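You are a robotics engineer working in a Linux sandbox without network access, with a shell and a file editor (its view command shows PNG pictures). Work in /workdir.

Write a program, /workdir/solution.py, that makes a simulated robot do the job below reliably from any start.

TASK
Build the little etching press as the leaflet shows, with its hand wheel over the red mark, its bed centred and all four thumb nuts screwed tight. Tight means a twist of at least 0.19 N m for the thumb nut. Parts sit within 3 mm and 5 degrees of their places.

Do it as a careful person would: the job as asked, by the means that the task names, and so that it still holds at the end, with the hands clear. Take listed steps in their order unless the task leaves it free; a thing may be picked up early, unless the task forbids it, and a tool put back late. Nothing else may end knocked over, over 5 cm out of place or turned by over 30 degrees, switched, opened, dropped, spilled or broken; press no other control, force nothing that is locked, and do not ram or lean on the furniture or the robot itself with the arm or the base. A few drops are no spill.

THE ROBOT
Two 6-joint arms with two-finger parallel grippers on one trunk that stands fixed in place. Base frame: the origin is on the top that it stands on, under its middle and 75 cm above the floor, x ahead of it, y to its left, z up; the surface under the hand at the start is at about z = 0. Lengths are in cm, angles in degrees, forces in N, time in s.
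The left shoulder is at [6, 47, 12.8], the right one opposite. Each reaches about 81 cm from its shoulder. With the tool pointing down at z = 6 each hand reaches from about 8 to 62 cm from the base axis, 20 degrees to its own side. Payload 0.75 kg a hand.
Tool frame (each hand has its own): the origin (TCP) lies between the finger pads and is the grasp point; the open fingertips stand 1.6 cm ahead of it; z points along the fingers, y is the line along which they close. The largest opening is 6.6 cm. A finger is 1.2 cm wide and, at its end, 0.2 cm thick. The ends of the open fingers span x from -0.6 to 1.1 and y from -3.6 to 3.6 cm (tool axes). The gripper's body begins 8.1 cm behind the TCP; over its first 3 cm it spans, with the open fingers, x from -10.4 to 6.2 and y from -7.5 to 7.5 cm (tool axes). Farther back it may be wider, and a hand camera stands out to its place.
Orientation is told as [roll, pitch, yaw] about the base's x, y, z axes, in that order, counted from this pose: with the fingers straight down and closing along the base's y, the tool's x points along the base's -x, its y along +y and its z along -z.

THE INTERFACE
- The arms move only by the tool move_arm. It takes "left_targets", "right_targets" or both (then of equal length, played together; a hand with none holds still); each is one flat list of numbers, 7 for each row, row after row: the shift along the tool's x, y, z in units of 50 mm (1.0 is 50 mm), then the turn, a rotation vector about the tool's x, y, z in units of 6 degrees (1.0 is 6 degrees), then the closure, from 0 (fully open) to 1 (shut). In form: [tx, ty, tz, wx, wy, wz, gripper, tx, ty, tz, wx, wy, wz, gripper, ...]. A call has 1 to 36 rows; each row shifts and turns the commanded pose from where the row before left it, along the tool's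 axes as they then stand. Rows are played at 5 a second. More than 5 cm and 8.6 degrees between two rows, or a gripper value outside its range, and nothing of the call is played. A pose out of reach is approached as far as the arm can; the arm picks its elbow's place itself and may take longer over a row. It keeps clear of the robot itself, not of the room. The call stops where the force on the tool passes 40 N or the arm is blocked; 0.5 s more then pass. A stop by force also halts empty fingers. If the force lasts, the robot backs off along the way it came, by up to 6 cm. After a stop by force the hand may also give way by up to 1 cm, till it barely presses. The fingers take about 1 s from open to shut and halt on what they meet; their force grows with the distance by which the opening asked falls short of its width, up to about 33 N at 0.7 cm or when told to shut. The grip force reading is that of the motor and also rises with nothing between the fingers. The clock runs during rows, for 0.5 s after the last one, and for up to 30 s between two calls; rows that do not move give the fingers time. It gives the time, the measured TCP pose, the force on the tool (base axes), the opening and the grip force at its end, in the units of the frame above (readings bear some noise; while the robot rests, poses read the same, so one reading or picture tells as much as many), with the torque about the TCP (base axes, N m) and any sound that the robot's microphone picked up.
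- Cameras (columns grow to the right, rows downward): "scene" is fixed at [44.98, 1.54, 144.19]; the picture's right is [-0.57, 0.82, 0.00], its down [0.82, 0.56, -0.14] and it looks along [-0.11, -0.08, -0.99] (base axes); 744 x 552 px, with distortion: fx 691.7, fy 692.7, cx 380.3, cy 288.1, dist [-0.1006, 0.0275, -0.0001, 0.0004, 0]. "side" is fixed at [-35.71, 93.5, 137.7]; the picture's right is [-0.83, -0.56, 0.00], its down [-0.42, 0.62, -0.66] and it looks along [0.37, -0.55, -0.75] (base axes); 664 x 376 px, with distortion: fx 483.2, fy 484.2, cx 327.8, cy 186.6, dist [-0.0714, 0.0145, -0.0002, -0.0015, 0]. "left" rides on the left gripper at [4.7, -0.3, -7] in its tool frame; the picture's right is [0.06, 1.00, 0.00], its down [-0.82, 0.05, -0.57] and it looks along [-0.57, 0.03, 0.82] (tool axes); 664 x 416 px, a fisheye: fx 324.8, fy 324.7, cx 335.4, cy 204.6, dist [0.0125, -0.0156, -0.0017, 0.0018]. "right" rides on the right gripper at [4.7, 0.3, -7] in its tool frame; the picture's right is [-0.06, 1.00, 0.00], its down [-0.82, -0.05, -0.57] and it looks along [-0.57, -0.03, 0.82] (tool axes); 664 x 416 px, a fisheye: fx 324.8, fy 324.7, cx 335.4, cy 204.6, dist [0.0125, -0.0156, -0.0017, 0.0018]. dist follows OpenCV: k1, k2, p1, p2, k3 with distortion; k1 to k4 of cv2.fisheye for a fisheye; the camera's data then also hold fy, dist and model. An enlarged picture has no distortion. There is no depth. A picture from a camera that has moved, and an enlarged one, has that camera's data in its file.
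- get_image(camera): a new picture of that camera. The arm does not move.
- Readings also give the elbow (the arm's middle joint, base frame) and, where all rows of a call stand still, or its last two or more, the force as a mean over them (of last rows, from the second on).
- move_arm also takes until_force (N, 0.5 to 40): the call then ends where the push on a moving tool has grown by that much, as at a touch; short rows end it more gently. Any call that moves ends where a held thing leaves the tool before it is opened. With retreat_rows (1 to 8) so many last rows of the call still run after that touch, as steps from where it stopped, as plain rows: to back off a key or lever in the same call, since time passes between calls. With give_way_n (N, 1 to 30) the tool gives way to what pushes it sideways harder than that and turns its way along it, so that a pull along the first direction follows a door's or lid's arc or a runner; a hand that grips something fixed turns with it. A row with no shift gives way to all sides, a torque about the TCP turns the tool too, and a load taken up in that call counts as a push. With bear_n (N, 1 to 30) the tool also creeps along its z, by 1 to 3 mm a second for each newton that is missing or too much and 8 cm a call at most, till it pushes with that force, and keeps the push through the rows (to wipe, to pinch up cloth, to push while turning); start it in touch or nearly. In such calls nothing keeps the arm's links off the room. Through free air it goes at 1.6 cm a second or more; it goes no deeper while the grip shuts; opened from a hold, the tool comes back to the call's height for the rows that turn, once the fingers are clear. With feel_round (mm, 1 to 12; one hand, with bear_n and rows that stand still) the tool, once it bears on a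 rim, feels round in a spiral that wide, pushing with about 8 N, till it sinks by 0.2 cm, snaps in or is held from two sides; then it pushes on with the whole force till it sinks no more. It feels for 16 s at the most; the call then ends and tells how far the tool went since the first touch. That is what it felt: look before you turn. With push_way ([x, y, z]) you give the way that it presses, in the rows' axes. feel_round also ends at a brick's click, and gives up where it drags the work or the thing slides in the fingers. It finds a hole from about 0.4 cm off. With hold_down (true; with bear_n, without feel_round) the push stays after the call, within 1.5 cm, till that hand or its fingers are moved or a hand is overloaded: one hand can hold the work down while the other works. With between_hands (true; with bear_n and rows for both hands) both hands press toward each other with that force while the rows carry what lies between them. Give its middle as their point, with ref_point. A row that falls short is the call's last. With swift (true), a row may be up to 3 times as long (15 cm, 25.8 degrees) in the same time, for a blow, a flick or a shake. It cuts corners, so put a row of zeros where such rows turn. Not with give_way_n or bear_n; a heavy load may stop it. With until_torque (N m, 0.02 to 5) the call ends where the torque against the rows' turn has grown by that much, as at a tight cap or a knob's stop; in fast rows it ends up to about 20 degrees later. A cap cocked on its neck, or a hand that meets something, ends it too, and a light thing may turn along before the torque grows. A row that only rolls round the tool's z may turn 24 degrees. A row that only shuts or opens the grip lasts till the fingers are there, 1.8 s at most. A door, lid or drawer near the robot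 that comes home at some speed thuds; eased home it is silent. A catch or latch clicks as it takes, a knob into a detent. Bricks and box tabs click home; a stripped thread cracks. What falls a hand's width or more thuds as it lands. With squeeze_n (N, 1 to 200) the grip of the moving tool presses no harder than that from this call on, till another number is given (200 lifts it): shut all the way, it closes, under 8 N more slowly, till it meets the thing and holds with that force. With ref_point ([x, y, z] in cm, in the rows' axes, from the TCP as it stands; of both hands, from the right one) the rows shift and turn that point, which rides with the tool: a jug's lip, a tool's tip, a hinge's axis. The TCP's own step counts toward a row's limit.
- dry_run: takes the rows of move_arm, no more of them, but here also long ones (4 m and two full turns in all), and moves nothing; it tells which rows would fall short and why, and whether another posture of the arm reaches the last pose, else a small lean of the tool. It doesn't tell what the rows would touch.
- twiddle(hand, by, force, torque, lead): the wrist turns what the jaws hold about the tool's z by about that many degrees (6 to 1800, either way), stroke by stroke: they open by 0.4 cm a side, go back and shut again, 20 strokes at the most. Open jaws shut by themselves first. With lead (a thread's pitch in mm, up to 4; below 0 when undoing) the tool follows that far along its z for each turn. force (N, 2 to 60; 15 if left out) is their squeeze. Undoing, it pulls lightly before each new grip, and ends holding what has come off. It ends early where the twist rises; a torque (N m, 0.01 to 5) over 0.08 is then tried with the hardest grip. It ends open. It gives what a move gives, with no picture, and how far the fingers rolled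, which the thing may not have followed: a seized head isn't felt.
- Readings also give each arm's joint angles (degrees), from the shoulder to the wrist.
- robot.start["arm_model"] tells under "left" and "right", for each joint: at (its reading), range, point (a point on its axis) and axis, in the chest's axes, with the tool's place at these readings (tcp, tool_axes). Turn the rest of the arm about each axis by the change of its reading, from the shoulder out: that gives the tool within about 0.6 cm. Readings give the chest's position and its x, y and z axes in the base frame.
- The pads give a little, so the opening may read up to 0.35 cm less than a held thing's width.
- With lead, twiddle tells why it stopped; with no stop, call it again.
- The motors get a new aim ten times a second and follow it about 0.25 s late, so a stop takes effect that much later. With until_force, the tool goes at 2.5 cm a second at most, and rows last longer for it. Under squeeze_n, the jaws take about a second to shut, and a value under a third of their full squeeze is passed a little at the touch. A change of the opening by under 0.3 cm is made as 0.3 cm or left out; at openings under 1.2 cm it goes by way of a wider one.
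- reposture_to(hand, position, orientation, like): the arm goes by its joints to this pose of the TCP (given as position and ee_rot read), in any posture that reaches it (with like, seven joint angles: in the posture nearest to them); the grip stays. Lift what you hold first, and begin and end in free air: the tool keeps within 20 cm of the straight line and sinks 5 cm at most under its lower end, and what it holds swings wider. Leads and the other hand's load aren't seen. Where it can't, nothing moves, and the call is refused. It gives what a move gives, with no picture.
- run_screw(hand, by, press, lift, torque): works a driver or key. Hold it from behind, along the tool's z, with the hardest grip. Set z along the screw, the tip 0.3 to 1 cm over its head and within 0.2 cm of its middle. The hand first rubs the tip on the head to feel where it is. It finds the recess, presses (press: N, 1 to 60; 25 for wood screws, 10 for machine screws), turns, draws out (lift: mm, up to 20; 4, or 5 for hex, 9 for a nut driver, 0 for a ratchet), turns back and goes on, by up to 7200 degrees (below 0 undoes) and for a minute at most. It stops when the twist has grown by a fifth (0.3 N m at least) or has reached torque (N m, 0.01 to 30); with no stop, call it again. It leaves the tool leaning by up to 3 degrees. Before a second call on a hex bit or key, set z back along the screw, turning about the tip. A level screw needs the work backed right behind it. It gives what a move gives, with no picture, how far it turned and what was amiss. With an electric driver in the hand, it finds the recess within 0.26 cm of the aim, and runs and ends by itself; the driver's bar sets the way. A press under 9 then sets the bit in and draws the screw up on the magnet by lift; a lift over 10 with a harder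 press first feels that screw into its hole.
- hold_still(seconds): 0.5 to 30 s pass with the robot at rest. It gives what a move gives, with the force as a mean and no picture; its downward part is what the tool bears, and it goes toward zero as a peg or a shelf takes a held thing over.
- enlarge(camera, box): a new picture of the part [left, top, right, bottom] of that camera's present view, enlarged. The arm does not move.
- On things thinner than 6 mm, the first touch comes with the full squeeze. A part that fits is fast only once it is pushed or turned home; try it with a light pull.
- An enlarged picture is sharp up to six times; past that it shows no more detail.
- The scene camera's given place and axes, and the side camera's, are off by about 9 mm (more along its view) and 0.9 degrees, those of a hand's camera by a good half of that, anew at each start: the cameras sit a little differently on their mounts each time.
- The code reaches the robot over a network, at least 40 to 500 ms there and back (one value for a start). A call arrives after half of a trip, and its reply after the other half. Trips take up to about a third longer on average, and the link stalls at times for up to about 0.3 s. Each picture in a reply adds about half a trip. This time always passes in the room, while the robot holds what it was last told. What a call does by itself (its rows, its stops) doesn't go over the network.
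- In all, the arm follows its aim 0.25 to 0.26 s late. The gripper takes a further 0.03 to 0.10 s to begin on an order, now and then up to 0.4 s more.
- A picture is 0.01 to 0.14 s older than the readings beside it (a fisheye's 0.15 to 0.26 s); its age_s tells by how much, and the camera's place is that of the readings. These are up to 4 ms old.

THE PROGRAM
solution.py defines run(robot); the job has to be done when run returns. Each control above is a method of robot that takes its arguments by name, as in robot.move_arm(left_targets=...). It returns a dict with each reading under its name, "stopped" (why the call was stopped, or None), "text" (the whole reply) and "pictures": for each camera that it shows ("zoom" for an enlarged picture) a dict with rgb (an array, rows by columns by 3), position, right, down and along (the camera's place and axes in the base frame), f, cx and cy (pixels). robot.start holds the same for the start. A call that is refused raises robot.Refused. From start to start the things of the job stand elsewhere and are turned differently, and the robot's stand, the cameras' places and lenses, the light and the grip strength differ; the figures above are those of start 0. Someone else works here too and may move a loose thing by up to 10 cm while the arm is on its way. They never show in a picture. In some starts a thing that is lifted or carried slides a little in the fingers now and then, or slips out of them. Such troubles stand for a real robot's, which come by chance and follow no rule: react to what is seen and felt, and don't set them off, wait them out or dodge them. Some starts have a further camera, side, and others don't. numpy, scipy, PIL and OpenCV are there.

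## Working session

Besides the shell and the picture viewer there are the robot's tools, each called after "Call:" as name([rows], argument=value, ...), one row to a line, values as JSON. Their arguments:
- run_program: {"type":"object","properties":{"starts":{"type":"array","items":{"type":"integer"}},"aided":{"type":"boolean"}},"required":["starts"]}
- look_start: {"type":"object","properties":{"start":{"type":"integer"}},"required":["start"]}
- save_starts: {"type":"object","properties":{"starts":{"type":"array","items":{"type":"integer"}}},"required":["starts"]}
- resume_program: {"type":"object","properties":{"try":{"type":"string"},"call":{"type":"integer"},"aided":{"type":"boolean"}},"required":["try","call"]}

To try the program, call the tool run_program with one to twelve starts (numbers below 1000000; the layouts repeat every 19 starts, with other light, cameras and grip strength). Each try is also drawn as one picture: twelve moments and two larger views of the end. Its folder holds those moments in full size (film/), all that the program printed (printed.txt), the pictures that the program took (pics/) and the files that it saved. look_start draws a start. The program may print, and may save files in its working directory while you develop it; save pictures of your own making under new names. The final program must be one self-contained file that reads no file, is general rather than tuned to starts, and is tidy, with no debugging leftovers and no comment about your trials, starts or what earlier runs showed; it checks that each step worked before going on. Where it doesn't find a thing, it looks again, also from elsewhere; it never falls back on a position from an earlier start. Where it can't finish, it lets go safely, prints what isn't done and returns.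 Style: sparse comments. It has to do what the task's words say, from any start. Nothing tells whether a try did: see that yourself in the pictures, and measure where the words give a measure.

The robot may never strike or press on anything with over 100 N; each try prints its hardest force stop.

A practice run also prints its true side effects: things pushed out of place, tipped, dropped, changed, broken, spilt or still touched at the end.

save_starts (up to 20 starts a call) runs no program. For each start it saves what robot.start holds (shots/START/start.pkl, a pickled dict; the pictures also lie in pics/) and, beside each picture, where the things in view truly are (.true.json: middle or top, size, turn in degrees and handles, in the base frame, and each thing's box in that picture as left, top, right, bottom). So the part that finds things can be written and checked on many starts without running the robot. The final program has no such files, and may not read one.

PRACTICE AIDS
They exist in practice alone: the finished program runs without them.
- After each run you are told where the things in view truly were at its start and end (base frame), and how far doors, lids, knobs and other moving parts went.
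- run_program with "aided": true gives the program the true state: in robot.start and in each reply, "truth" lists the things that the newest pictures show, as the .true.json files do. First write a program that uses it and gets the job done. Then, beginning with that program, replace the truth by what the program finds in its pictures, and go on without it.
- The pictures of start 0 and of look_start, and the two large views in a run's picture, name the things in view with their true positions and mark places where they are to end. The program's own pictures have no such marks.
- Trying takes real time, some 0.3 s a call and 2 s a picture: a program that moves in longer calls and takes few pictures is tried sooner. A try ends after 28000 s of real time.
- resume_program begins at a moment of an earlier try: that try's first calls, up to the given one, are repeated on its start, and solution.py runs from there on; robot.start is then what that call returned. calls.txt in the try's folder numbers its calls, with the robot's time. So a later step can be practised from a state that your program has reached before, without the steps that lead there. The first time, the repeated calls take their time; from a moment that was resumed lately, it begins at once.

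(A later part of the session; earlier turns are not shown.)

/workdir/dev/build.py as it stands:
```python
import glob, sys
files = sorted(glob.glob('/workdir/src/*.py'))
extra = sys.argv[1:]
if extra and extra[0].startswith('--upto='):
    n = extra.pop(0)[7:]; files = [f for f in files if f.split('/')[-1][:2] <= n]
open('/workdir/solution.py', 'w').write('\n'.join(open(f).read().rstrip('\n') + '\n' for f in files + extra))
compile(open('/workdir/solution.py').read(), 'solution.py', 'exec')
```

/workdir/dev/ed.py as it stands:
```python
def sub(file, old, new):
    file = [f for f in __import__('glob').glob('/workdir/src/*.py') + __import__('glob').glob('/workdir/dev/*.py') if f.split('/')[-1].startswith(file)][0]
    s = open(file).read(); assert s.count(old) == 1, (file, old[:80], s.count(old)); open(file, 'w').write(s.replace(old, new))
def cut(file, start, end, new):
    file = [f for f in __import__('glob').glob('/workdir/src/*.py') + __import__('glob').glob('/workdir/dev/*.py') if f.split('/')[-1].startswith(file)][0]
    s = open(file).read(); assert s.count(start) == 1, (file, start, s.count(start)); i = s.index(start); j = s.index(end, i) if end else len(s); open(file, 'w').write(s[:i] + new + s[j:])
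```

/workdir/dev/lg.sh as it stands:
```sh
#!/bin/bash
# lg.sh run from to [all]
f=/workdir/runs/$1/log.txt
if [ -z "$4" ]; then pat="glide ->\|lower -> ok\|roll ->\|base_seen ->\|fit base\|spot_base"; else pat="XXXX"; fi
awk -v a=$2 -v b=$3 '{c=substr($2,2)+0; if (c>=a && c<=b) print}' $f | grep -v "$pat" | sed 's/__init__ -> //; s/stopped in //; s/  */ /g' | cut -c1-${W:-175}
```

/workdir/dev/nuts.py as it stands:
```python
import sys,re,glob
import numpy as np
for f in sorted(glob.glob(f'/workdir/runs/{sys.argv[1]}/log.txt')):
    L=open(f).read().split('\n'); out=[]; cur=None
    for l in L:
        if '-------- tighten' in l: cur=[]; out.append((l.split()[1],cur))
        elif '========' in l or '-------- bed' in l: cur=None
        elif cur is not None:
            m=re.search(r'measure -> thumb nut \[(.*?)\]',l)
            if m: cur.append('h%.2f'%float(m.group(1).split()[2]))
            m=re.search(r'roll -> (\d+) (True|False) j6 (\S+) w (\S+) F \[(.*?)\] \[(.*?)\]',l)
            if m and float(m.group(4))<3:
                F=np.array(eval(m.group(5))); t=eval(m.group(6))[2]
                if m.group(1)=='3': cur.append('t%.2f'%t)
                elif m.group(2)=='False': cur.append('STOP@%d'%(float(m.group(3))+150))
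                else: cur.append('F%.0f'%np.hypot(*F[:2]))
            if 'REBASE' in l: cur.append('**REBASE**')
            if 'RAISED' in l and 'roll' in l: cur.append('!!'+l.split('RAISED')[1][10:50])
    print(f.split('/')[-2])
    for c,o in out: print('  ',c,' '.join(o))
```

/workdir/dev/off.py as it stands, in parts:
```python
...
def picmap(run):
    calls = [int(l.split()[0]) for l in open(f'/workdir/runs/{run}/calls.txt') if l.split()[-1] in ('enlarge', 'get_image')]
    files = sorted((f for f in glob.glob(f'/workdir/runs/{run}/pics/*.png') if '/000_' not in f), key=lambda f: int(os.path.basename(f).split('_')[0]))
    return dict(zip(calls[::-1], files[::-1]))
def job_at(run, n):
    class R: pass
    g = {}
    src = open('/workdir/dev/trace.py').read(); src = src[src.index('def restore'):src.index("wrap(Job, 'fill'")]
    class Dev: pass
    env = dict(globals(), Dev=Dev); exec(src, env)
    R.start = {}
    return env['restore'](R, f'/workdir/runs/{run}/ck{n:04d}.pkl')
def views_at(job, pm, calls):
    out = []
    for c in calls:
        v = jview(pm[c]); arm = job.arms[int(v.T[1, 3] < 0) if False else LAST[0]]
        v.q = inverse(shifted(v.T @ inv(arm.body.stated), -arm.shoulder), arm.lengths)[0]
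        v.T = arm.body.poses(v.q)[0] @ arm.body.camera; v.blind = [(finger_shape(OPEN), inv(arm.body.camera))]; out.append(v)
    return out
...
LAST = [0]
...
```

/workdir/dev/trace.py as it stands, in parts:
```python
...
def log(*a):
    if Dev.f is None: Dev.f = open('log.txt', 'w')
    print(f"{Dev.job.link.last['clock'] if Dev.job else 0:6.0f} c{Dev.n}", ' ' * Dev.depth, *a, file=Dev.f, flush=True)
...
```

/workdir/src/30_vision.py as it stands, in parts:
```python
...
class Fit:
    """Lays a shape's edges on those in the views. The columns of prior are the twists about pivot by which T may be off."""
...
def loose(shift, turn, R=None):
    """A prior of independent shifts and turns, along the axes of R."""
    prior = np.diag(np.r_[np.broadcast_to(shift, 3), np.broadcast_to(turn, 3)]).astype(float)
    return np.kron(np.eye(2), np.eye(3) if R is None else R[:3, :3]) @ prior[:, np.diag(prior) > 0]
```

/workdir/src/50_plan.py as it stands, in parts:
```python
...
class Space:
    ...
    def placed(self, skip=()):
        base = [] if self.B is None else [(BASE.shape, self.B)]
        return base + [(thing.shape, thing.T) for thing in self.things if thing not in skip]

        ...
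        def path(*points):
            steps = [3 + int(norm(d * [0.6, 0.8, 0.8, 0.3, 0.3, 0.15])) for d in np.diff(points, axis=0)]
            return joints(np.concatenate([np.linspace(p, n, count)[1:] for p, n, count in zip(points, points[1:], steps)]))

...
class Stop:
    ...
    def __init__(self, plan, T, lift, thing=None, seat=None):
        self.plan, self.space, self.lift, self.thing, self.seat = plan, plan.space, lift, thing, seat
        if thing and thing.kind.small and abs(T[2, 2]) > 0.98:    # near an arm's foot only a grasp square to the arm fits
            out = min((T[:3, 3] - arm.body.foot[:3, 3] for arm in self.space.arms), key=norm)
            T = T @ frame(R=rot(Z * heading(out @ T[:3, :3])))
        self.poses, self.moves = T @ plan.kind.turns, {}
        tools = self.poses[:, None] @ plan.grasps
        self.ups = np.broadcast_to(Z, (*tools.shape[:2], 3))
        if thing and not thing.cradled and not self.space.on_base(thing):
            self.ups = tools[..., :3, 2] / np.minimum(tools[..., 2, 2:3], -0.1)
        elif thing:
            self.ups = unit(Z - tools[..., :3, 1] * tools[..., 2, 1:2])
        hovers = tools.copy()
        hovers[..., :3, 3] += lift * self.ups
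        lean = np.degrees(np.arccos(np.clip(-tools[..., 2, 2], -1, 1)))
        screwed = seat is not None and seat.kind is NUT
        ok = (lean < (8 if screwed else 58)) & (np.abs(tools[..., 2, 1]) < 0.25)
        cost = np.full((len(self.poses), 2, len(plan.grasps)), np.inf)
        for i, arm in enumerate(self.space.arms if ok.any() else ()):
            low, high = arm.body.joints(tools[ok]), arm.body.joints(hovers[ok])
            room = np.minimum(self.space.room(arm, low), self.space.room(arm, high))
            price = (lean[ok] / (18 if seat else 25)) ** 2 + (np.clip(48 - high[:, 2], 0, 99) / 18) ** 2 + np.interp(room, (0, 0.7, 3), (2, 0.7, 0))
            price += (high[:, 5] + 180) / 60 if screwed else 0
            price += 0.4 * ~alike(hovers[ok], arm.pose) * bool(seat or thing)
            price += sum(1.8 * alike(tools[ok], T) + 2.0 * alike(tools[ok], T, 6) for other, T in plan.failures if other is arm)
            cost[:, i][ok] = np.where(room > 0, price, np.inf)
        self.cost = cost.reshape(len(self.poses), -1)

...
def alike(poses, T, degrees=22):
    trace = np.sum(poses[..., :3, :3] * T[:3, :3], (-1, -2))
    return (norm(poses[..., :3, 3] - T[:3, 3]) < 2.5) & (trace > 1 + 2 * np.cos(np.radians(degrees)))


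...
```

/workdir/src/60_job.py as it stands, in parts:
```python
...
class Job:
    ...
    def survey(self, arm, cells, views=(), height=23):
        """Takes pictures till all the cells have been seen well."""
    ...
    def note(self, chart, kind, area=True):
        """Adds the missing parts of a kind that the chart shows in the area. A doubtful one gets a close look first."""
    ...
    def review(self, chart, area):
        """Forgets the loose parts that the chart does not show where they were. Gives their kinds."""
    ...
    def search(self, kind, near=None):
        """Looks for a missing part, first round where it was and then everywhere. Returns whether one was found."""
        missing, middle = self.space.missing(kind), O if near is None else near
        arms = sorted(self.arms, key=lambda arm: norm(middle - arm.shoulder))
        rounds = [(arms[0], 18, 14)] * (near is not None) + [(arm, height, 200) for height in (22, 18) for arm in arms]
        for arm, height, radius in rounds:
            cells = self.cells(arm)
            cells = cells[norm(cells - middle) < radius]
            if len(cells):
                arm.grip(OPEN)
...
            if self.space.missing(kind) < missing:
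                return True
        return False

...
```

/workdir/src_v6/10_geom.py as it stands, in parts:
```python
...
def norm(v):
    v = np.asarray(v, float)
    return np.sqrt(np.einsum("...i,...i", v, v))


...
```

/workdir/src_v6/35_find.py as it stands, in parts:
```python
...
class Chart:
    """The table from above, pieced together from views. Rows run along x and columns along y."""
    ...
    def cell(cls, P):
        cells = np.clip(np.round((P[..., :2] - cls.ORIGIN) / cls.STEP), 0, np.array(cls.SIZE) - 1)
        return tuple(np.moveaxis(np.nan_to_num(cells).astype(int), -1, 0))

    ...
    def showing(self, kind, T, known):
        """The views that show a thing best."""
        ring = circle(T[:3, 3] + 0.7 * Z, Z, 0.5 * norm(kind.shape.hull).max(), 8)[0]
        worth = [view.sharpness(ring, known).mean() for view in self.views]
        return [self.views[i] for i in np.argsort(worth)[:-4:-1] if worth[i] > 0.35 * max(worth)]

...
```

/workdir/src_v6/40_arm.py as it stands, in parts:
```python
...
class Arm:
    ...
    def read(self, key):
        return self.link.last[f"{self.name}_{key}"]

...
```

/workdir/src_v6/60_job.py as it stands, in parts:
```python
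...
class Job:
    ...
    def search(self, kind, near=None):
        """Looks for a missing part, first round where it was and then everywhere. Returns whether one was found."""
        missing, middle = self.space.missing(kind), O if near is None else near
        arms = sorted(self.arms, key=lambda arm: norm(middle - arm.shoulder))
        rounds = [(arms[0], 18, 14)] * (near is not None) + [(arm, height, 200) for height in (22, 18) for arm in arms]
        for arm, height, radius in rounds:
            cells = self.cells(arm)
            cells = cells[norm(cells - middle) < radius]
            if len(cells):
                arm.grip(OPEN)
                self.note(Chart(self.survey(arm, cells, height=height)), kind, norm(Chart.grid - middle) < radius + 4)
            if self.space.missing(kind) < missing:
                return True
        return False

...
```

```bash
cd /workdir; cat > /tmp/e.py <<'E'
exec(open('/workdir/dev/ed.py').read())
sub('50', "2.0 * alike(tools[ok], T) + 1.5 * alike(tools[ok], T, 6)", "1.8 * alike(tools[ok], T) + 2.0 * alike(tools[ok], T, 6)")
sub('60', """                self.note(Chart(self.survey(arm, cells, height=height)), kind, norm(Chart.grid - middle) < radius + 4)
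""", """                chart, area = Chart(self.survey(arm, cells, height=height)), norm(Chart.grid - middle) < radius + 4
                for sought in dict.fromkeys([*self.review(chart, area), kind]):
                    self.note(chart, sought, area)
""")
E
python3 /tmp/e.py; cat > dev/rev1.py <<'E'
exec(open('/workdir/dev/off.py').read())
S={}
for run in sorted(os.path.basename(d) for d in glob.glob('/workdir/runs/022*')):
    pm=picmap(run); L=open(f'/workdir/runs/{run}/log.txt').read().split('\n'); done=0
    for i,l in enumerate(L):
        if ' note ' in l and 'survey ->' in L[i-1] and done<5:
            n=int(l.split()[1][1:]); k=int(L[i-1].split()[-1]); done+=1
            if not k: continue
            job=job_at(run,n); sp=job.space; cs=[c for c in sorted(pm) if c<=n][-k:]; LAST[0]=int('right' in pm[cs[0]])
            ch=Chart(views_at(job,pm,cs))
            for t in sp.things:
                if not t.seated and ch.clear[Chart.cell(t.T[:3,3])]:
                    o=sp.placed([t]); f=Fit(ch.showing(t.kind,t.T,o),t.shape,t.T,loose(.2,2.),others=o)
                    S.setdefault(t.kind.name,[]).append((round(f.score,2),f.count,run[-2:],n,t.T[:3,3].round(0).tolist()))
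for k,v in S.items():
    v=sorted(x for x in v if x[1]>25); print(k,len(v),np.percentile([x[0] for x in v],[10,50]),v[:5])
E
time python3 dev/rev1.py
```

```text
bed 30 [0.59 0.69] [(0.54, 438, '57', 369, [34.0, -22.0, 1.0]), (0.55, 127, '60', 144, [36.0, -14.0, 1.0]), (0.58, 502, '70', 492, [26.0, -15.0, 1.0]), (0.59, 174, '69', 279, [33.0, -16.0, 1.0]), (0.64, 200, '57', 231, [34.0, -22.0, 1.0])]
thumb nut 75 [0.57 0.68] [(0.45, 102, '66', 460, [47.0, -17.0, 2.0]), (0.45, 184, '66', 415, [47.0, -17.0, 2.0]), (0.5, 197, '63', 658, [28.0, -35.0, 2.0]), (0.53, 258, '70', 492, [32.0, -48.0, 1.0]), (0.54, 193, '69', 412, [33.0, -43.0, 1.0])]
sleeve 46 [0.39 0.6 ] [(0.23, 223, '61', 371, [17.0, -2.0, 1.0]), (0.24, 141, '61', 331, [17.0, -2.0, 1.0]), (0.28, 142, '61', 228, [17.0, -2.0, 1.0]), (0.29, 212, '61', 279, [17.0, -2.0, 1.0]), (0.33, 213, '61', 432, [17.0, -2.0, 1.0])]
top roller 17 [0.53 0.62] [(0.46, 368, '69', 412, [40.0, -30.0, 4.0]), (0.52, 529, '70', 492, [35.0, -30.0, 4.0]), (0.54, 328, '61', 228, [39.0, -34.0, 4.0]), (0.56, 347, '73', 393, [39.0, -35.0, 4.0]), (0.56, 554, '61', 432, [39.0, -34.0, 4.0])]
bearing block 61 [0.55 0.69] [(0.04, 214, '61', 228, [25.0, 6.0, 2.0]), (0.04, 340, '61', 331, [25.0, 6.0, 2.0]), (0.06, 520, '61', 371, [25.0, 6.0, 2.0]), (0.1, 520, '61', 279, [25.0, 6.0, 2.0]), (0.11, 482, '61', 432, [25.0, 6.0, 2.0])]
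bridge bar 31 [0.62 0.71] [(0.53, 328, '66', 172, [36.0, 47.0, 0.0]), (0.59, 399, '61', 371, [27.0, 33.0, 1.0]), (0.6, 166, '73', 313, [27.0, 26.0, 2.0]), (0.62, 488, '57', 330, [30.0, 34.0, 1.0]), (0.64, 159, '66', 460, [28.0, 31.0, 1.0])]
thin roller 19 [0.4  0.59] [(0.02, 161, '69', 331, [34.0, 12.0, 2.0]), (0.04, 195, '69', 306, [34.0, 12.0, 2.0]), (0.49, 95, '61', 331, [34.0, 28.0, 2.0]), (0.55, 87, '66', 200, [37.0, 32.0, 2.0]), (0.57, 92, '60', 144, [41.0, 33.0, 2.0])]
lower roller 4 [0.47 0.6 ] [(0.41, 185, '66', 172, [39.0, 17.0, 3.0]), (0.6, 244, '66', 200, [39.0, 17.0, 3.0]), (0.61, 160, '66', 144, [39.0, 17.0, 3.0]), (0.68, 135, '60', 144, [37.0, 18.0, 3.0])]
real	2m50.431s
user	2m8.408s
sys	0m1.833s
```

```bash
cd /workdir; python3 dev/build.py dev/trace.py; python3 -c "import ast;ast.parse(open('solution.py').read())"; python3 dev/nuts.py '022*' | cut -c1-200 | head
```

```text
022_start57
022_start59
022_start60
022_start61
022_start63
022_start66
022_start69
022_start70
022_start72
   c704 h0.72 F2 h0.61 F1 h0.53 F2 h0.42 F2 h0.32 F1 h0.24 F1 h0.12 F4 h0.07 F2 h0.01 STOP@88 t0.18 t0.24 t0.24 t0.30 t0.29 t0.31 t0.38 h-0.03
```

Call:
run_program(starts=[63,54,39,76,85,89,78,81,88,91], aided=true)

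```text
start 63: the program ran to its end; ended at 2371 s after 1240 calls; force stops 0; side effects: none; picture: runs/023_start63/film.png
truly, at the start (base frame, cm): bearing block middle [27.3, 15.0, 2.3], turned -27.0 degrees; bearing block middle [22.0, 25.1, 2.3], turned -91.0 degrees; bearing block middle [46.8, 4.2, 2.3], turned -4.0 degrees; bearing block middle [47.4, 14.1, 2.3], turned -30.0 degrees; lower press roller middle [37.9, 17.0, 2.6], turned 180.0 degrees; thin bed roller middle [35.8, 32.0, 2.0], turned 180.0 degrees; thin bed roller middle [41.8, 32.0, 2.0], turned 180.0 degrees; spacer sleeve middle [27.2, -21.6, 1.5], turned 164.0 degrees; spacer sleeve middle [45.3, -28.6, 1.5], turned -125.0 degrees; spacer sleeve middle [24.5, -42.1, 1.5], turned 69.0 degrees; spacer sleeve middle [5.7, -35.6, 0.7], turned -35.0 degrees; press bed middle [33.3, -16.3, 1.4], turned -90.0 degrees; top press roller middle [39.9, -31.6, 3.9], turned -180.0 degrees; bridge bar middle [34.9, 46.8, 0.5], turned 95.0 degrees; bridge bar middle [28.7, 33.3, 1.3], turned 103.0 degrees; thumb nut middle [18.7, -27.9, 0.9], turned 106.0 degrees
truly, at the end (base frame, cm): bearing block middle [32.7, 3.6, 3.5], turned 90.0 degrees; bearing block middle [32.7, -6.6, 3.5], turned 90.0 degrees; bearing block middle [32.8, 3.5, 7.9], turned 90.0 degrees; bearing block middle [32.8, -6.6, 7.9], turned -90.0 degrees; lower press roller middle [32.7, -1.5, 4.3], turned 180.0 degrees; thin bed roller middle [40.3, -1.5, 5.0], turned 0.0 degrees; thin bed roller middle [25.3, -1.7, 5.0], turned 0.0 degrees; spacer sleeve middle [35.9, -6.5, 5.7], turned 73.0 degrees; spacer sleeve middle [29.8, 3.5, 5.7], turned 175.0 degrees; spacer sleeve middle [29.8,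 -6.5, 5.7], turned 57.0 degrees; spacer sleeve middle [35.8, 3.4, 5.7], turned 63.0 degrees; press bed middle [32.9, -1.6, 6.4], turned 90.0 degrees; top press roller middle [32.8, -3.3, 8.7], turned 180.0 degrees; bridge bar middle [32.8, -6.6, 9.9], turned -90.0 degrees; bridge bar middle [32.8, 3.4, 9.9], turned -91.0 degrees; thumb nut middle [35.8, -6.5, 11.2], turned -112.0 degrees

start 54: the program ran to its end; ended at 2900 s after 1657 calls; force stops 0; side effects: none; picture: runs/023_start54/film.png
truly, at the start (base frame, cm): bearing block middle [33.0, 12.1, 2.3], turned -9.0 degrees; bearing block middle [45.6, 20.2, 2.3], turned -172.0 degrees; bearing block middle [25.2, 14.7, 2.3], turned -51.0 degrees; bearing block middle [27.3, 21.5, 2.3], turned -90.0 degrees; lower press roller middle [37.9, 12.0, 2.6], turned -180.0 degrees; thin bed roller middle [35.8, 27.0, 2.0], turned -180.0 degrees; thin bed roller middle [41.8, 27.0, 2.0], turned -180.0 degrees; spacer sleeve middle [45.9, -10.1, 1.5], turned -48.0 degrees; spacer sleeve middle [18.1, -19.5, 0.7], turned -59.0 degrees; spacer sleeve middle [17.9, -40.0, 0.7], turned 146.0 degrees; spacer sleeve middle [20.9, -51.7, 0.7], turned -104.0 degrees; press bed middle [33.3, -21.3, 1.4], turned -90.0 degrees; top press roller middle [39.9, -36.6, 3.9], turned -180.0 degrees; bridge bar middle [27.3, 26.5, 1.3], turned -90.0 degrees; bridge bar middle [35.2, 44.3, 0.5], turned 4.0 degrees; thumb nut middle [32.9, -29.5, 1.7], turned -30.0 degrees
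truly, at the end (base frame, cm): bearing block middle [33.0, 12.1, 2.3], turned -9.0 degrees; bearing block middle [32.8, -1.5, 3.5], turned 91.0 degrees; bearing block middle [32.8, -11.5, 3.5], turned 90.0 degrees; bearing block middle [27.3, 21.5, 2.3], turned -90.0 degrees; lower press roller middle [32.8, -6.5, 4.3], turned -180.0 degrees; thin bed roller middle [25.3, -6.6, 5.0], turned 0.0 degrees; thin bed roller middle [40.3, -6.4, 5.0], turned 0.0 degrees; spacer sleeve middle [29.7, -1.5, 5.7], turned -160.0 degrees; spacer sleeve middle [29.8, -11.5, 5.7], turned 48.0 degrees; spacer sleeve middle [35.8, -11.5, 5.7], turned 114.0 degrees; spacer sleeve middle [15.4, -50.9, 0.7], turned -103.0 degrees; press bed middle [33.3, -21.3, 1.4], turned -90.0 degrees; top press roller middle [39.9, -36.6, 3.9], turned 180.0 degrees; bridge bar middle [27.3, 26.5, 1.3], turned -90.0 degrees; bridge bar middle [35.2, 44.3, 0.5], turned 4.0 degrees; thumb nut middle [32.9, -29.5, 1.7], turned -30.0 degrees
Not finished: too long. Not in place: sleeve, bed, bearing block, bearing block, top roller, bridge bar, bridge bar, thumb nut, thumb nut, thumb nut, thumb nut. Nuts not tight: 4.
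CRASH aims[-1:] * rest)
    ~~~~~~~~~^^^^^^^^^^^^^^^^^^^^^^^^^
  File "solution.py", line 1055, in play
    self.command("move_arm", **{f"{self.name}_targets": [float(v) for v in rows[i:i + 7 * 36]]}, **options)
    ~~~~~~~~~~~~^^^^^^^^^^^^^^^^^^^^^^^^^^^^^^^^^^^^^^^^^^^^^^^^^^^^^^^^^^^^^^^^^^^^^^^^^^^^^^^^^^^^^^^^^^^
  File "solution.py", line 1028, in command
    reply = self.link.call(control, **arguments)
  File "solution.py", line 2089, in call
    if self.last['clock'] > LIMIT: raise SystemError('too long')
                                   ^^^^^^^^^^^^^^^^^^^^^^^^^^^^^
SystemError: too long

start 39: the program ran to its end; ended at 1943 s after 1275 calls; force stops 0; side effects: none; picture: runs/023_start39/film.png
truly, at the start (base frame, cm): bearing block middle [45.4, 6.0, 2.3], turned 76.0 degrees; bearing block middle [47.7, 21.2, 2.3], turned 179.0 degrees; bearing block middle [18.6, 7.9, 0.9], turned -64.0 degrees; bearing block middle [19.9, 18.1, 2.1], turned 102.0 degrees; lower press roller middle [37.9, 12.0, 2.6], turned 180.0 degrees; thin bed roller middle [35.8, 27.0, 2.0], turned 180.0 degrees; thin bed roller middle [41.8, 27.0, 2.0], turned 180.0 degrees; spacer sleeve middle [49.0, -39.9, 1.5], turned 97.0 degrees; spacer sleeve middle [18.2, -8.9, 0.7], turned 162.0 degrees; spacer sleeve middle [25.1, -40.6, 1.5], turned 11.0 degrees; spacer sleeve middle [18.3, -42.3, 0.7], turned -27.0 degrees; press bed middle [33.3, -21.3, 1.4], turned -90.0 degrees; top press roller middle [39.9, -36.6, 3.9], turned -180.0 degrees; bridge bar middle [27.8, 39.2, 0.5], turned -9.0 degrees; bridge bar middle [27.3, 31.5, 1.3], turned -90.0 degrees; thumb nut middle [48.9, -20.5, 1.7], turned 36.0 degrees
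truly, at the end (base frame, cm): bearing block middle [32.8, -11.6, 7.9], turned -90.0 degrees; bearing block middle [32.7, -11.5, 3.5], turned -90.0 degrees; bearing block middle [32.9, -1.5, 7.9], turned -91.0 degrees; bearing block middle [32.8, -1.6, 3.5], turned -90.0 degrees; lower press roller middle [32.8, -6.6, 4.3], turned 180.0 degrees; thin bed roller middle [40.3, -6.6, 5.0], turned 0.0 degrees; thin bed roller middle [25.2, -6.6, 5.0], turned 0.0 degrees; spacer sleeve middle [29.8, -1.6, 5.7], turned -72.0 degrees; spacer sleeve middle [35.8, -11.6, 5.7], turned -63.0 degrees; spacer sleeve middle [29.7, -11.5, 5.7], turned 174.0 degrees; spacer sleeve middle [35.7, -1.6, 5.7], turned -134.0 degrees; press bed middle [32.7, -6.6, 6.4], turned 90.0 degrees; top press roller middle [32.8, -8.1, 8.7], turned -1.0 degrees; bridge bar middle [32.8, -11.6, 9.9], turned -90.0 degrees; bridge bar middle [32.8, -1.5, 9.9], turned 89.0 degrees; thumb nut middle [29.8, -11.5, 11.2], turned -156.0 degrees

start 76: the program ran to its end; ended at 1861 s after 1187 calls; force stops 0; side effects: none; picture: runs/023_start76/film.png
truly, at the start (base frame, cm): bearing block middle [46.6, 22.7, 2.3], turned -156.0 degrees; bearing block middle [25.2, 6.6, 2.3], turned -76.0 degrees; bearing block middle [47.3, 11.6, 2.3], turned 42.0 degrees; bearing block middle [23.7, 21.1, 2.3], turned 93.0 degrees; lower press roller middle [37.9, 12.0, 2.6], turned -180.0 degrees; thin bed roller middle [35.8, 27.0, 2.0], turned -180.0 degrees; thin bed roller middle [41.8, 27.0, 2.0], turned -180.0 degrees; spacer sleeve middle [18.7, -23.3, 0.7], turned -77.0 degrees; spacer sleeve middle [19.1, -11.5, 0.7], turned 97.0 degrees; spacer sleeve middle [19.5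, -52.6, 0.7], turned 31.0 degrees; spacer sleeve middle [18.5, -39.9, 0.7], turned -1.0 degrees; press bed middle [33.3, -21.3, 1.4], turned -90.0 degrees; top press roller middle [39.9, -36.6, 3.9], turned -180.0 degrees; bridge bar middle [27.3, 26.5, 1.3], turned -90.0 degrees; bridge bar middle [29.3, 34.4, 1.3], turned 91.0 degrees; thumb nut middle [12.1, -13.5, 0.9], turned -154.0 degrees
truly, at the end (base frame, cm): bearing block middle [32.8, -11.5, 7.9], turned 90.0 degrees; bearing block middle [32.8, -11.5, 3.5], turned 90.0 degrees; bearing block middle [32.8, -1.4, 7.9], turned 90.0 degrees; bearing block middle [32.8, -1.4, 3.5], turned -90.0 degrees; lower press roller middle [32.8, -6.5, 4.3], turned 180.0 degrees; thin bed roller middle [25.3, -6.4, 5.0], turned 0.0 degrees; thin bed roller middle [40.3, -6.5, 5.0], turned -180.0 degrees; spacer sleeve middle [29.9, -1.5, 5.7], turned 71.0 degrees; spacer sleeve middle [29.8, -11.5, 5.7], turned 5.0 degrees; spacer sleeve middle [35.9, -1.4, 5.7], turned -151.0 degrees; spacer sleeve middle [35.8, -11.4, 5.7], turned -39.0 degrees; press bed middle [32.8, -6.4, 6.4], turned -90.0 degrees; top press roller middle [32.8, -8.1, 8.7], turned -180.0 degrees; bridge bar middle [32.8, -11.5, 9.9], turned -90.0 degrees; bridge bar middle [32.8, -1.5, 9.9], turned -90.0 degrees; thumb nut middle [29.8, -1.5, 11.2], turned -39.0 degrees

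start 85: the program ran to its end; ended at 2288 s after 1263 calls; force stops 1, the hardest at 42 N; side effects: none; picture: runs/023_start85/film.png
truly, at the start (base frame, cm): bearing block middle [27.3, 11.5, 2.3], turned -90.0 degrees; bearing block middle [46.8, 24.7, 2.3], turned 160.0 degrees; bearing block middle [18.2, 8.6, 1.5], turned -179.0 degrees; bearing block middle [18.2, 21.7, 1.5], turned -152.0 degrees; lower press roller middle [37.9, 17.0, 2.6], turned 180.0 degrees; thin bed roller middle [35.8, 32.0, 2.0], turned 180.0 degrees; thin bed roller middle [41.8, 32.0, 2.0], turned 180.0 degrees; spacer sleeve middle [47.8, -22.9, 1.5], turned -67.0 degrees; spacer sleeve middle [18.8, -23.3, 0.7], turned -36.0 degrees; spacer sleeve middle [17.8, -41.9, 0.7], turned -102.0 degrees; spacer sleeve middle [18.5, -33.6, 0.7], turned -9.0 degrees; press bed middle [26.8, -15.5, 1.4], turned -79.0 degrees; top press roller middle [39.9, -31.6, 3.9], turned -180.0 degrees; bridge bar middle [35.1, 47.6, 0.5], turned -44.0 degrees; bridge bar middle [27.0, 30.9, 1.3], turned 153.0 degrees; thumb nut middle [46.0, -17.4, 1.7], turned 29.0 degrees
truly, at the end (base frame, cm): bearing block middle [32.9, 3.6, 7.9], turned -90.0 degrees; bearing block middle [32.8, -6.5, 7.9], turned 90.0 degrees; bearing block middle [32.8, -6.5, 3.5], turned -90.0 degrees; bearing block middle [32.9, 3.6, 3.5], turned -90.0 degrees; lower press roller middle [32.8, -1.5, 4.3], turned 179.0 degrees; thin bed roller middle [40.3, -1.4, 5.0], turned -180.0 degrees; thin bed roller middle [25.3, -1.4, 5.0], turned 0.0 degrees; spacer sleeve middle [29.8, -6.5, 5.7], turned -85.0 degrees; spacer sleeve middle [29.8, 3.5, 5.7], turned 105.0 degrees; spacer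 sleeve middle [35.8, 3.5, 5.7], turned 146.0 degrees; spacer sleeve middle [35.8, -6.5, 5.7], turned 159.0 degrees; press bed middle [32.9, -1.4, 6.4], turned -90.0 degrees; top press roller middle [32.9, -3.1, 8.7], turned 180.0 degrees; bridge bar middle [32.9, 3.5, 9.9], turned 90.0 degrees; bridge bar middle [32.8, -6.6, 9.9], turned 90.0 degrees; thumb nut middle [29.8, -6.5, 11.2], turned 175.0 degrees

start 89: the program ran to its end; ended at 1814 s after 1135 calls; force stops 0; side effects: none; picture: runs/023_start89/film.png
truly, at the start (base frame, cm): bearing block middle [13.7, 14.5, 1.5], turned -16.0 degrees; bearing block middle [42.3, 39.0, 2.3], turned 35.0 degrees; bearing block middle [23.1, 17.2, 2.3], turned -61.0 degrees; bearing block middle [17.8, 24.1, 2.3], turned -86.0 degrees; lower press roller middle [32.8, 17.0, 2.6], turned -180.0 degrees; thin bed roller middle [30.8, 32.0, 2.0], turned -180.0 degrees; thin bed roller middle [36.8, 32.0, 2.0], turned -180.0 degrees; spacer sleeve middle [35.4, -45.4, 0.7], turned 2.0 degrees; spacer sleeve middle [13.8, -22.4, 0.7], turned 166.0 degrees; spacer sleeve middle [17.8, -45.2, 0.7], turned -72.0 degrees; spacer sleeve middle [13.5, -37.0, 0.7], turned -175.0 degrees; press bed middle [25.5, -15.1, 1.4], turned 100.0 degrees; top press roller middle [34.9, -31.6, 3.9], turned -180.0 degrees; bridge bar middle [22.3, 31.5, 1.3], turned -90.0 degrees; bridge bar middle [27.6, 41.0, 1.1], turned 51.0 degrees; thumb nut middle [41.5, -16.7, 1.7], turned -48.0 degrees
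truly, at the end (base frame, cm): bearing block middle [27.8, -6.5, 3.5], turned 90.0 degrees; bearing block middle [27.8, -6.5, 7.9], turned -90.0 degrees; bearing block middle [27.8, 3.6, 7.9], turned 89.0 degrees; bearing block middle [27.8, 3.6, 3.5], turned -90.0 degrees; lower press roller middle [27.7, -1.4, 4.3], turned 0.0 degrees; thin bed roller middle [35.4, -1.4, 5.0], turned -180.0 degrees; thin bed roller middle [20.3, -1.4, 5.0], turned 0.0 degrees; spacer sleeve middle [24.8, -6.5, 5.7], turned -149.0 degrees; spacer sleeve middle [24.8, 3.5, 5.7], turned -162.0 degrees; spacer sleeve middle [30.9, 3.5, 5.7], turned -158.0 degrees; spacer sleeve middle [30.9, -6.5, 5.7], turned -56.0 degrees; press bed middle [27.8, -1.5, 6.4], turned -90.0 degrees; top press roller middle [27.8, -3.1, 8.7], turned 180.0 degrees; bridge bar middle [27.9, 3.5, 9.9], turned 89.0 degrees; bridge bar middle [27.8, -6.6, 9.9], turned -90.0 degrees; thumb nut middle [30.8, -6.5, 11.2], turned 113.0 degrees

start 78: the program ran to its end; ended at 2157 s after 1209 calls; force stops 0; side effects: none; picture: runs/023_start78/film.png
truly, at the start (base frame, cm): bearing block middle [22.2, 11.7, 2.3], turned 76.0 degrees; bearing block middle [45.3, 14.7, 2.3], turned 37.0 degrees; bearing block middle [27.6, 24.4, 2.3], turned 71.0 degrees; bearing block middle [51.4, 31.8, 2.0], turned 139.0 degrees; lower press roller middle [37.9, 17.0, 2.6], turned 180.0 degrees; thin bed roller middle [35.8, 32.0, 2.0], turned 180.0 degrees; thin bed roller middle [41.8, 32.0, 2.0], turned 180.0 degrees; spacer sleeve middle [49.0, -15.4, 1.5], turned 73.0 degrees; spacer sleeve middle [18.1, -24.8, 0.7], turned 25.0 degrees; spacer sleeve middle [18.7, -33.1, 0.7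], turned 66.0 degrees; spacer sleeve middle [12.1, -34.5, 0.7], turned 87.0 degrees; press bed middle [22.9, -14.9, 1.4], turned -81.0 degrees; top press roller middle [39.9, -31.6, 3.9], turned -180.0 degrees; bridge bar middle [27.1, 35.5, 1.3], turned 107.0 degrees; bridge bar middle [27.4, 49.3, 0.5], turned -106.0 degrees; thumb nut middle [48.6, -32.9, 1.7], turned 163.0 degrees
truly, at the end (base frame, cm): bearing block middle [32.8, -6.6, 3.5], turned 90.0 degrees; bearing block middle [32.8, 3.5, 3.5], turned -90.0 degrees; bearing block middle [32.8, -6.6, 7.9], turned -90.0 degrees; bearing block middle [32.9, 3.5, 7.9], turned -91.0 degrees; lower press roller middle [32.8, -1.7, 4.3], turned 180.0 degrees; thin bed roller middle [25.3, -1.6, 5.0], turned 180.0 degrees; thin bed roller middle [40.3, -1.6, 5.0], turned 0.0 degrees; spacer sleeve middle [35.8, -6.5, 5.7], turned 54.0 degrees; spacer sleeve middle [29.8, -6.5, 5.7], turned -47.0 degrees; spacer sleeve middle [29.9, 3.4, 5.7], turned -105.0 degrees; spacer sleeve middle [35.8, 3.4, 5.7], turned -76.0 degrees; press bed middle [32.9, -1.5, 6.4], turned 90.0 degrees; top press roller middle [32.8, -3.1, 8.7], turned 180.0 degrees; bridge bar middle [32.8, -6.6, 9.9], turned 90.0 degrees; bridge bar middle [32.8, 3.4, 9.9], turned -91.0 degrees; thumb nut middle [29.8, 3.5, 11.2], turned 96.0 degrees

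start 81: the program ran to its end; ended at 1964 s after 1242 calls; force stops 0; side effects: none; picture: runs/023_start81/film.png
truly, at the start (base frame, cm): bearing block middle [48.0, -0.1, 2.3], turned 35.0 degrees; bearing block middle [47.9, 8.2, 2.3], turned -57.0 degrees; bearing block middle [18.7, 15.4, 1.5], turned 31.0 degrees; bearing block middle [18.5, 3.0, 1.5], turned -33.0 degrees; lower press roller middle [37.9, 12.0, 2.6], turned -180.0 degrees; thin bed roller middle [35.8, 27.0, 2.0], turned -180.0 degrees; thin bed roller middle [41.8, 27.0, 2.0], turned -180.0 degrees; spacer sleeve middle [19.1, -30.4, 0.7], turned -51.0 degrees; spacer sleeve middle [18.7, -14.4, 0.7], turned 71.0 degrees; spacer sleeve middle [19.0, -42.4, 0.7], turned 6.0 degrees; spacer sleeve middle [25.4, -42.0, 1.5], turned 99.0 degrees; press bed middle [40.1, -19.8, 1.4], turned -97.0 degrees; top press roller middle [39.9, -36.6, 3.9], turned -180.0 degrees; bridge bar middle [27.3, 26.5, 1.3], turned -90.0 degrees; bridge bar middle [26.8, 35.4, 1.1], turned -136.0 degrees; thumb nut middle [48.8, -29.4, 1.7], turned -82.0 degrees
truly, at the end (base frame, cm): bearing block middle [32.9, -1.5, 7.9], turned 89.0 degrees; bearing block middle [32.8, -11.6, 7.9], turned 90.0 degrees; bearing block middle [32.7, -1.6, 3.5], turned -90.0 degrees; bearing block middle [32.7, -11.6, 3.5], turned 90.0 degrees; lower press roller middle [32.7, -6.5, 4.3], turned 179.0 degrees; thin bed roller middle [25.3, -6.6, 5.0], turned -180.0 degrees; thin bed roller middle [40.3, -6.6, 5.0], turned 0.0 degrees; spacer sleeve middle [35.7, -11.6, 5.7], turned 113.0 degrees; spacer sleeve middle [29.8, -1.6, 5.7], turned 165.0 degrees; spacer sleeve middle [35.7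, -1.5, 5.7], turned -126.0 degrees; spacer sleeve middle [29.7, -11.5, 5.7], turned 99.0 degrees; press bed middle [32.8, -6.5, 6.4], turned 90.0 degrees; top press roller middle [32.8, -8.2, 8.7], turned 180.0 degrees; bridge bar middle [32.7, -11.6, 9.9], turned 90.0 degrees; bridge bar middle [32.8, -1.5, 9.9], turned 89.0 degrees; thumb nut middle [29.8, -11.5, 11.2], turned 85.0 degrees

start 88: the program ran to its end; ended at 2008 s after 1186 calls; force stops 0; side effects: none; picture: runs/023_start88/film.png
truly, at the start (base frame, cm): bearing block middle [27.1, 16.2, 2.3], turned 171.0 degrees; bearing block middle [47.3, 30.9, 2.3], turned -157.0 degrees; bearing block middle [18.0, 23.0, 1.9], turned 66.0 degrees; bearing block middle [46.4, 20.2, 2.3], turned -45.0 degrees; lower press roller middle [37.8, 17.0, 2.6], turned -180.0 degrees; thin bed roller middle [35.8, 32.0, 2.0], turned -180.0 degrees; thin bed roller middle [41.8, 32.0, 2.0], turned -180.0 degrees; spacer sleeve middle [29.6, -28.2, 1.5], turned 176.0 degrees; spacer sleeve middle [31.8, -24.6, 1.5], turned 162.0 degrees; spacer sleeve middle [25.4, -40.2, 1.5], turned 111.0 degrees; spacer sleeve middle [18.0, -35.6, 0.7], turned -10.0 degrees; press bed middle [33.3, -16.3, 1.4], turned -90.0 degrees; top press roller middle [39.9, -31.6, 3.9], turned -180.0 degrees; bridge bar middle [29.0, 28.6, 1.3], turned 106.0 degrees; bridge bar middle [27.8, 40.2, 1.2], turned 6.0 degrees; thumb nut middle [48.2, -12.2, 1.7], turned 159.0 degrees
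truly, at the end (base frame, cm): bearing block middle [32.8, -6.6, 3.5], turned -90.0 degrees; bearing block middle [32.9, -6.5, 7.9], turned 90.0 degrees; bearing block middle [32.8, 3.5, 7.9], turned 89.0 degrees; bearing block middle [32.8, 3.6, 3.5], turned 90.0 degrees; lower press roller middle [32.8, -1.6, 4.3], turned 180.0 degrees; thin bed roller middle [25.3, -1.4, 5.0], turned -180.0 degrees; thin bed roller middle [40.3, -1.5, 5.0], turned 0.0 degrees; spacer sleeve middle [29.8, -6.5, 5.7], turned -19.0 degrees; spacer sleeve middle [29.9, 3.5, 5.7], turned -27.0 degrees; spacer sleeve middle [35.8, -6.5, 5.7], turned -130.0 degrees; spacer sleeve middle [35.8, 3.5, 5.7], turned -174.0 degrees; press bed middle [32.9, -1.5, 6.4], turned 90.0 degrees; top press roller middle [32.8, -3.1, 8.7], turned -180.0 degrees; bridge bar middle [32.8, -6.5, 9.9], turned -90.0 degrees; bridge bar middle [32.8, 3.5, 9.9], turned -90.0 degrees; thumb nut middle [35.8, 3.5, 11.2], turned 9.0 degrees

start 91: the program ran to its end; ended at 1867 s after 1217 calls; force stops 0; side effects: none; picture: runs/023_start91/film.png
truly, at the start (base frame, cm): bearing block middle [42.3, 15.7, 2.3], turned -94.0 degrees; bearing block middle [13.8, 6.3, 1.5], turned -9.0 degrees; bearing block middle [22.3, 21.5, 2.3], turned -90.0 degrees; bearing block middle [40.9, 27.9, 2.3], turned -12.0 degrees; lower press roller middle [32.9, 17.0, 2.6], turned 180.0 degrees; thin bed roller middle [30.8, 32.0, 2.0], turned 180.0 degrees; thin bed roller middle [36.8, 32.0, 2.0], turned 180.0 degrees; spacer sleeve middle [41.8, -30.8, 1.5], turned 93.0 degrees; spacer sleeve middle [40.4, -8.2, 1.5], turned -177.0 degrees; spacer sleeve middle [19.9, -49.7, 0.7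], turned 52.0 degrees; spacer sleeve middle [13.8, -34.7, 0.7], turned 135.0 degrees; press bed middle [28.3, -16.3, 1.4], turned -90.0 degrees; top press roller middle [34.9, -31.6, 3.9], turned -180.0 degrees; bridge bar middle [22.3, 29.3, 1.3], turned 179.0 degrees; bridge bar middle [26.8, 40.8, 1.1], turned -167.0 degrees; thumb nut middle [42.7, -35.0, 1.7], turned -49.0 degrees
truly, at the end (base frame, cm): bearing block middle [27.8, 3.5, 3.5], turned 89.0 degrees; bearing block middle [27.8, -6.6, 3.5], turned 90.0 degrees; bearing block middle [27.8, 3.4, 7.9], turned -91.0 degrees; bearing block middle [27.8, -6.6, 7.9], turned -90.0 degrees; lower press roller middle [27.8, -1.5, 4.3], turned -180.0 degrees; thin bed roller middle [35.3, -1.5, 5.0], turned 180.0 degrees; thin bed roller middle [20.3, -1.7, 5.0], turned 0.0 degrees; spacer sleeve middle [24.8, 3.5, 5.7], turned 61.0 degrees; spacer sleeve middle [24.8, -6.6, 5.7], turned -3.0 degrees; spacer sleeve middle [30.8, -6.6, 5.7], turned -112.0 degrees; spacer sleeve middle [30.8, 3.4, 5.7], turned -24.0 degrees; press bed middle [27.8, -1.5, 6.4], turned -91.0 degrees; top press roller middle [27.8, -3.3, 8.7], turned 180.0 degrees; bridge bar middle [27.8, 3.4, 9.9], turned 90.0 degrees; bridge bar middle [27.8, -6.6, 9.9], turned 90.0 degrees; thumb nut middle [24.8, 3.4, 11.2], turned -65.0 degrees
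```

```bash
cd /workdir; n=$(grep "======== sleeve" runs/023_start54/log.txt | tail -1 | awk '{print substr($2,2)}'); W=200 bash dev/lg.sh 023_start54 $n $((n+130)) | grep -v "anchor\|RAISED\|fit " | head -50; grep -n "calibrate ->" runs/023_start54/log.txt | cut -c1-230
```

```text
 777 c461 check_seat -> SEATED [ 0. -0. 0.] TRUE [-0. 0. 0.] t0
 777 c461 fill ======== sleeve [3. 5. 3.7] cpu275 MB349
 777 c461 plan 2.1 right (20.4,-51.6,0.7) l9 e133 r0.05 o3.2 | right (35.5,-1.5,5.7) l9 e46 r0.35 o2.4
 784 c466 recognise -> False [ 20.44 -51.58 0.68] yaw-0 tilt0.0
 784 c466 search SEARCH sleeve [ 20.44 -51.58 0. ]
 796 c473 survey -> 2
 796 c473 note sleeve STRAY [ 15. -50.9 0.7] t0
 796 c473 find sleeve next 0.66 | 0.31 [ 22.46 -47.23 1.6 ] yaw166 tilt90.0
 796 c473 find sleeve FALLEN next 0.39
 796 c473 sides SIDES
 817 c478 recognise -> False DOUBTFUL [ 22.46 -47.23 1.6 ] yaw166 tilt90.0
 826 c483 recognise -> False DOUBTFUL [ 22.46 -47.23 1.6 ] yaw166 tilt90.0
 872 c511 survey -> 9
 872 c511 note sleeve STRAY [ 15. -50.9 0.7] t0
 872 c511 find sleeve next 0.58 | 0.49 [30.35 24.45 1.6 ] yaw97 tilt90.0 | 0.47 [24.73 24.48 1.6 ] yaw74 tilt90.0 | 0.40 [ 22.24 -19.53 1.6 ] yaw5 tilt90.0
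 872 c511 find sleeve FALLEN next 0.73 | 0.32 [31.08 24.4 1.61] yaw97 tilt90.0 | 0.29 [23.83 24.07 1.6 ] yaw4 tilt90.0
 872 c511 sides SIDES
 904 c517 recognise -> False DOUBTFUL [30.35 24.45 1.6 ] yaw97 tilt90.0
 911 c522 recognise -> False DOUBTFUL [30.35 24.45 1.6 ] yaw97 tilt90.0
 911 c522 sides SIDES
 921 c527 recognise -> False DOUBTFUL [24.73 24.48 1.6 ] yaw74 tilt90.0
 931 c532 recognise -> False DOUBTFUL [24.73 24.48 1.6 ] yaw74 tilt90.0
 931 c532 sides SIDES
 942 c538 recognise -> False DOUBTFUL [ 22.24 -19.53 1.6 ] yaw5 tilt90.0
 949 c543 recognise -> False DOUBTFUL [ 22.24 -19.53 1.6 ] yaw5 tilt90.0
 949 c543 sides SIDES
 958 c549 recognise -> False DOUBTFUL [31.08 24.4 1.61] yaw97 tilt90.0
 964 c554 recognise -> False DOUBTFUL [31.08 24.4 1.61] yaw97 tilt90.0
 1006 c582 survey -> 9
 1006 c582 note sleeve STRAY [ 15. -50.9 0.7] t0
 1006 c582 find sleeve next 0.57 | 0.31 [ 39.66 -17.55 1.6 ] yaw-10 tilt90.0 | 0.30 [ 38.47 -15.26 1.55] yaw-1 tilt89.9 | 0.30 [ 22.24 -20.67 1.6 ] yaw-158 tilt90.0
 1006 c582 find sleeve FALLEN next 0.51 | 0.39 [35.16 47.35 1.67] yaw-173 tilt90.9 | 0.32 [35.6 40.73 1.67] yaw93 tilt88.8
 1006 c582 sides SIDES
 1030 c587 recognise -> True DOUBTFUL [34.62 47.5 1.66] yaw-174 tilt92.6
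 1030 c587 search -> FOUND True
 1030 c587 plan 15.4 left (34.6,47.5,1.7) l39 e78 r0.00 o3.2 | left (35.5,-1.5,5.7) l54 e83 r0.60 o2.4
11:    43 c26  calibrate -> right 7 views x [-0.01  0.09  0.   -0.43  1.2   1.54  0.    0.    0.    0.31  0.12  0.11  0.31  0.39 -0.01  0.56  0.48 -0.02 -0.    0.01] B [32.49 -6.53  2.  ] yaw-0 tilt0.0
20:   120 c75  calibrate -> left 7 views x [-1.04  0.13 -0.01  2.82  1.24  4.06  0.35 -0.12  0.07 -0.07  0.21 -0.02 -0.04 -0.25 -0.66 -0.05  0.15  0.    0.    0.  ] B [32.49 -6.53  2.  ] yaw-0 tilt0.0
```

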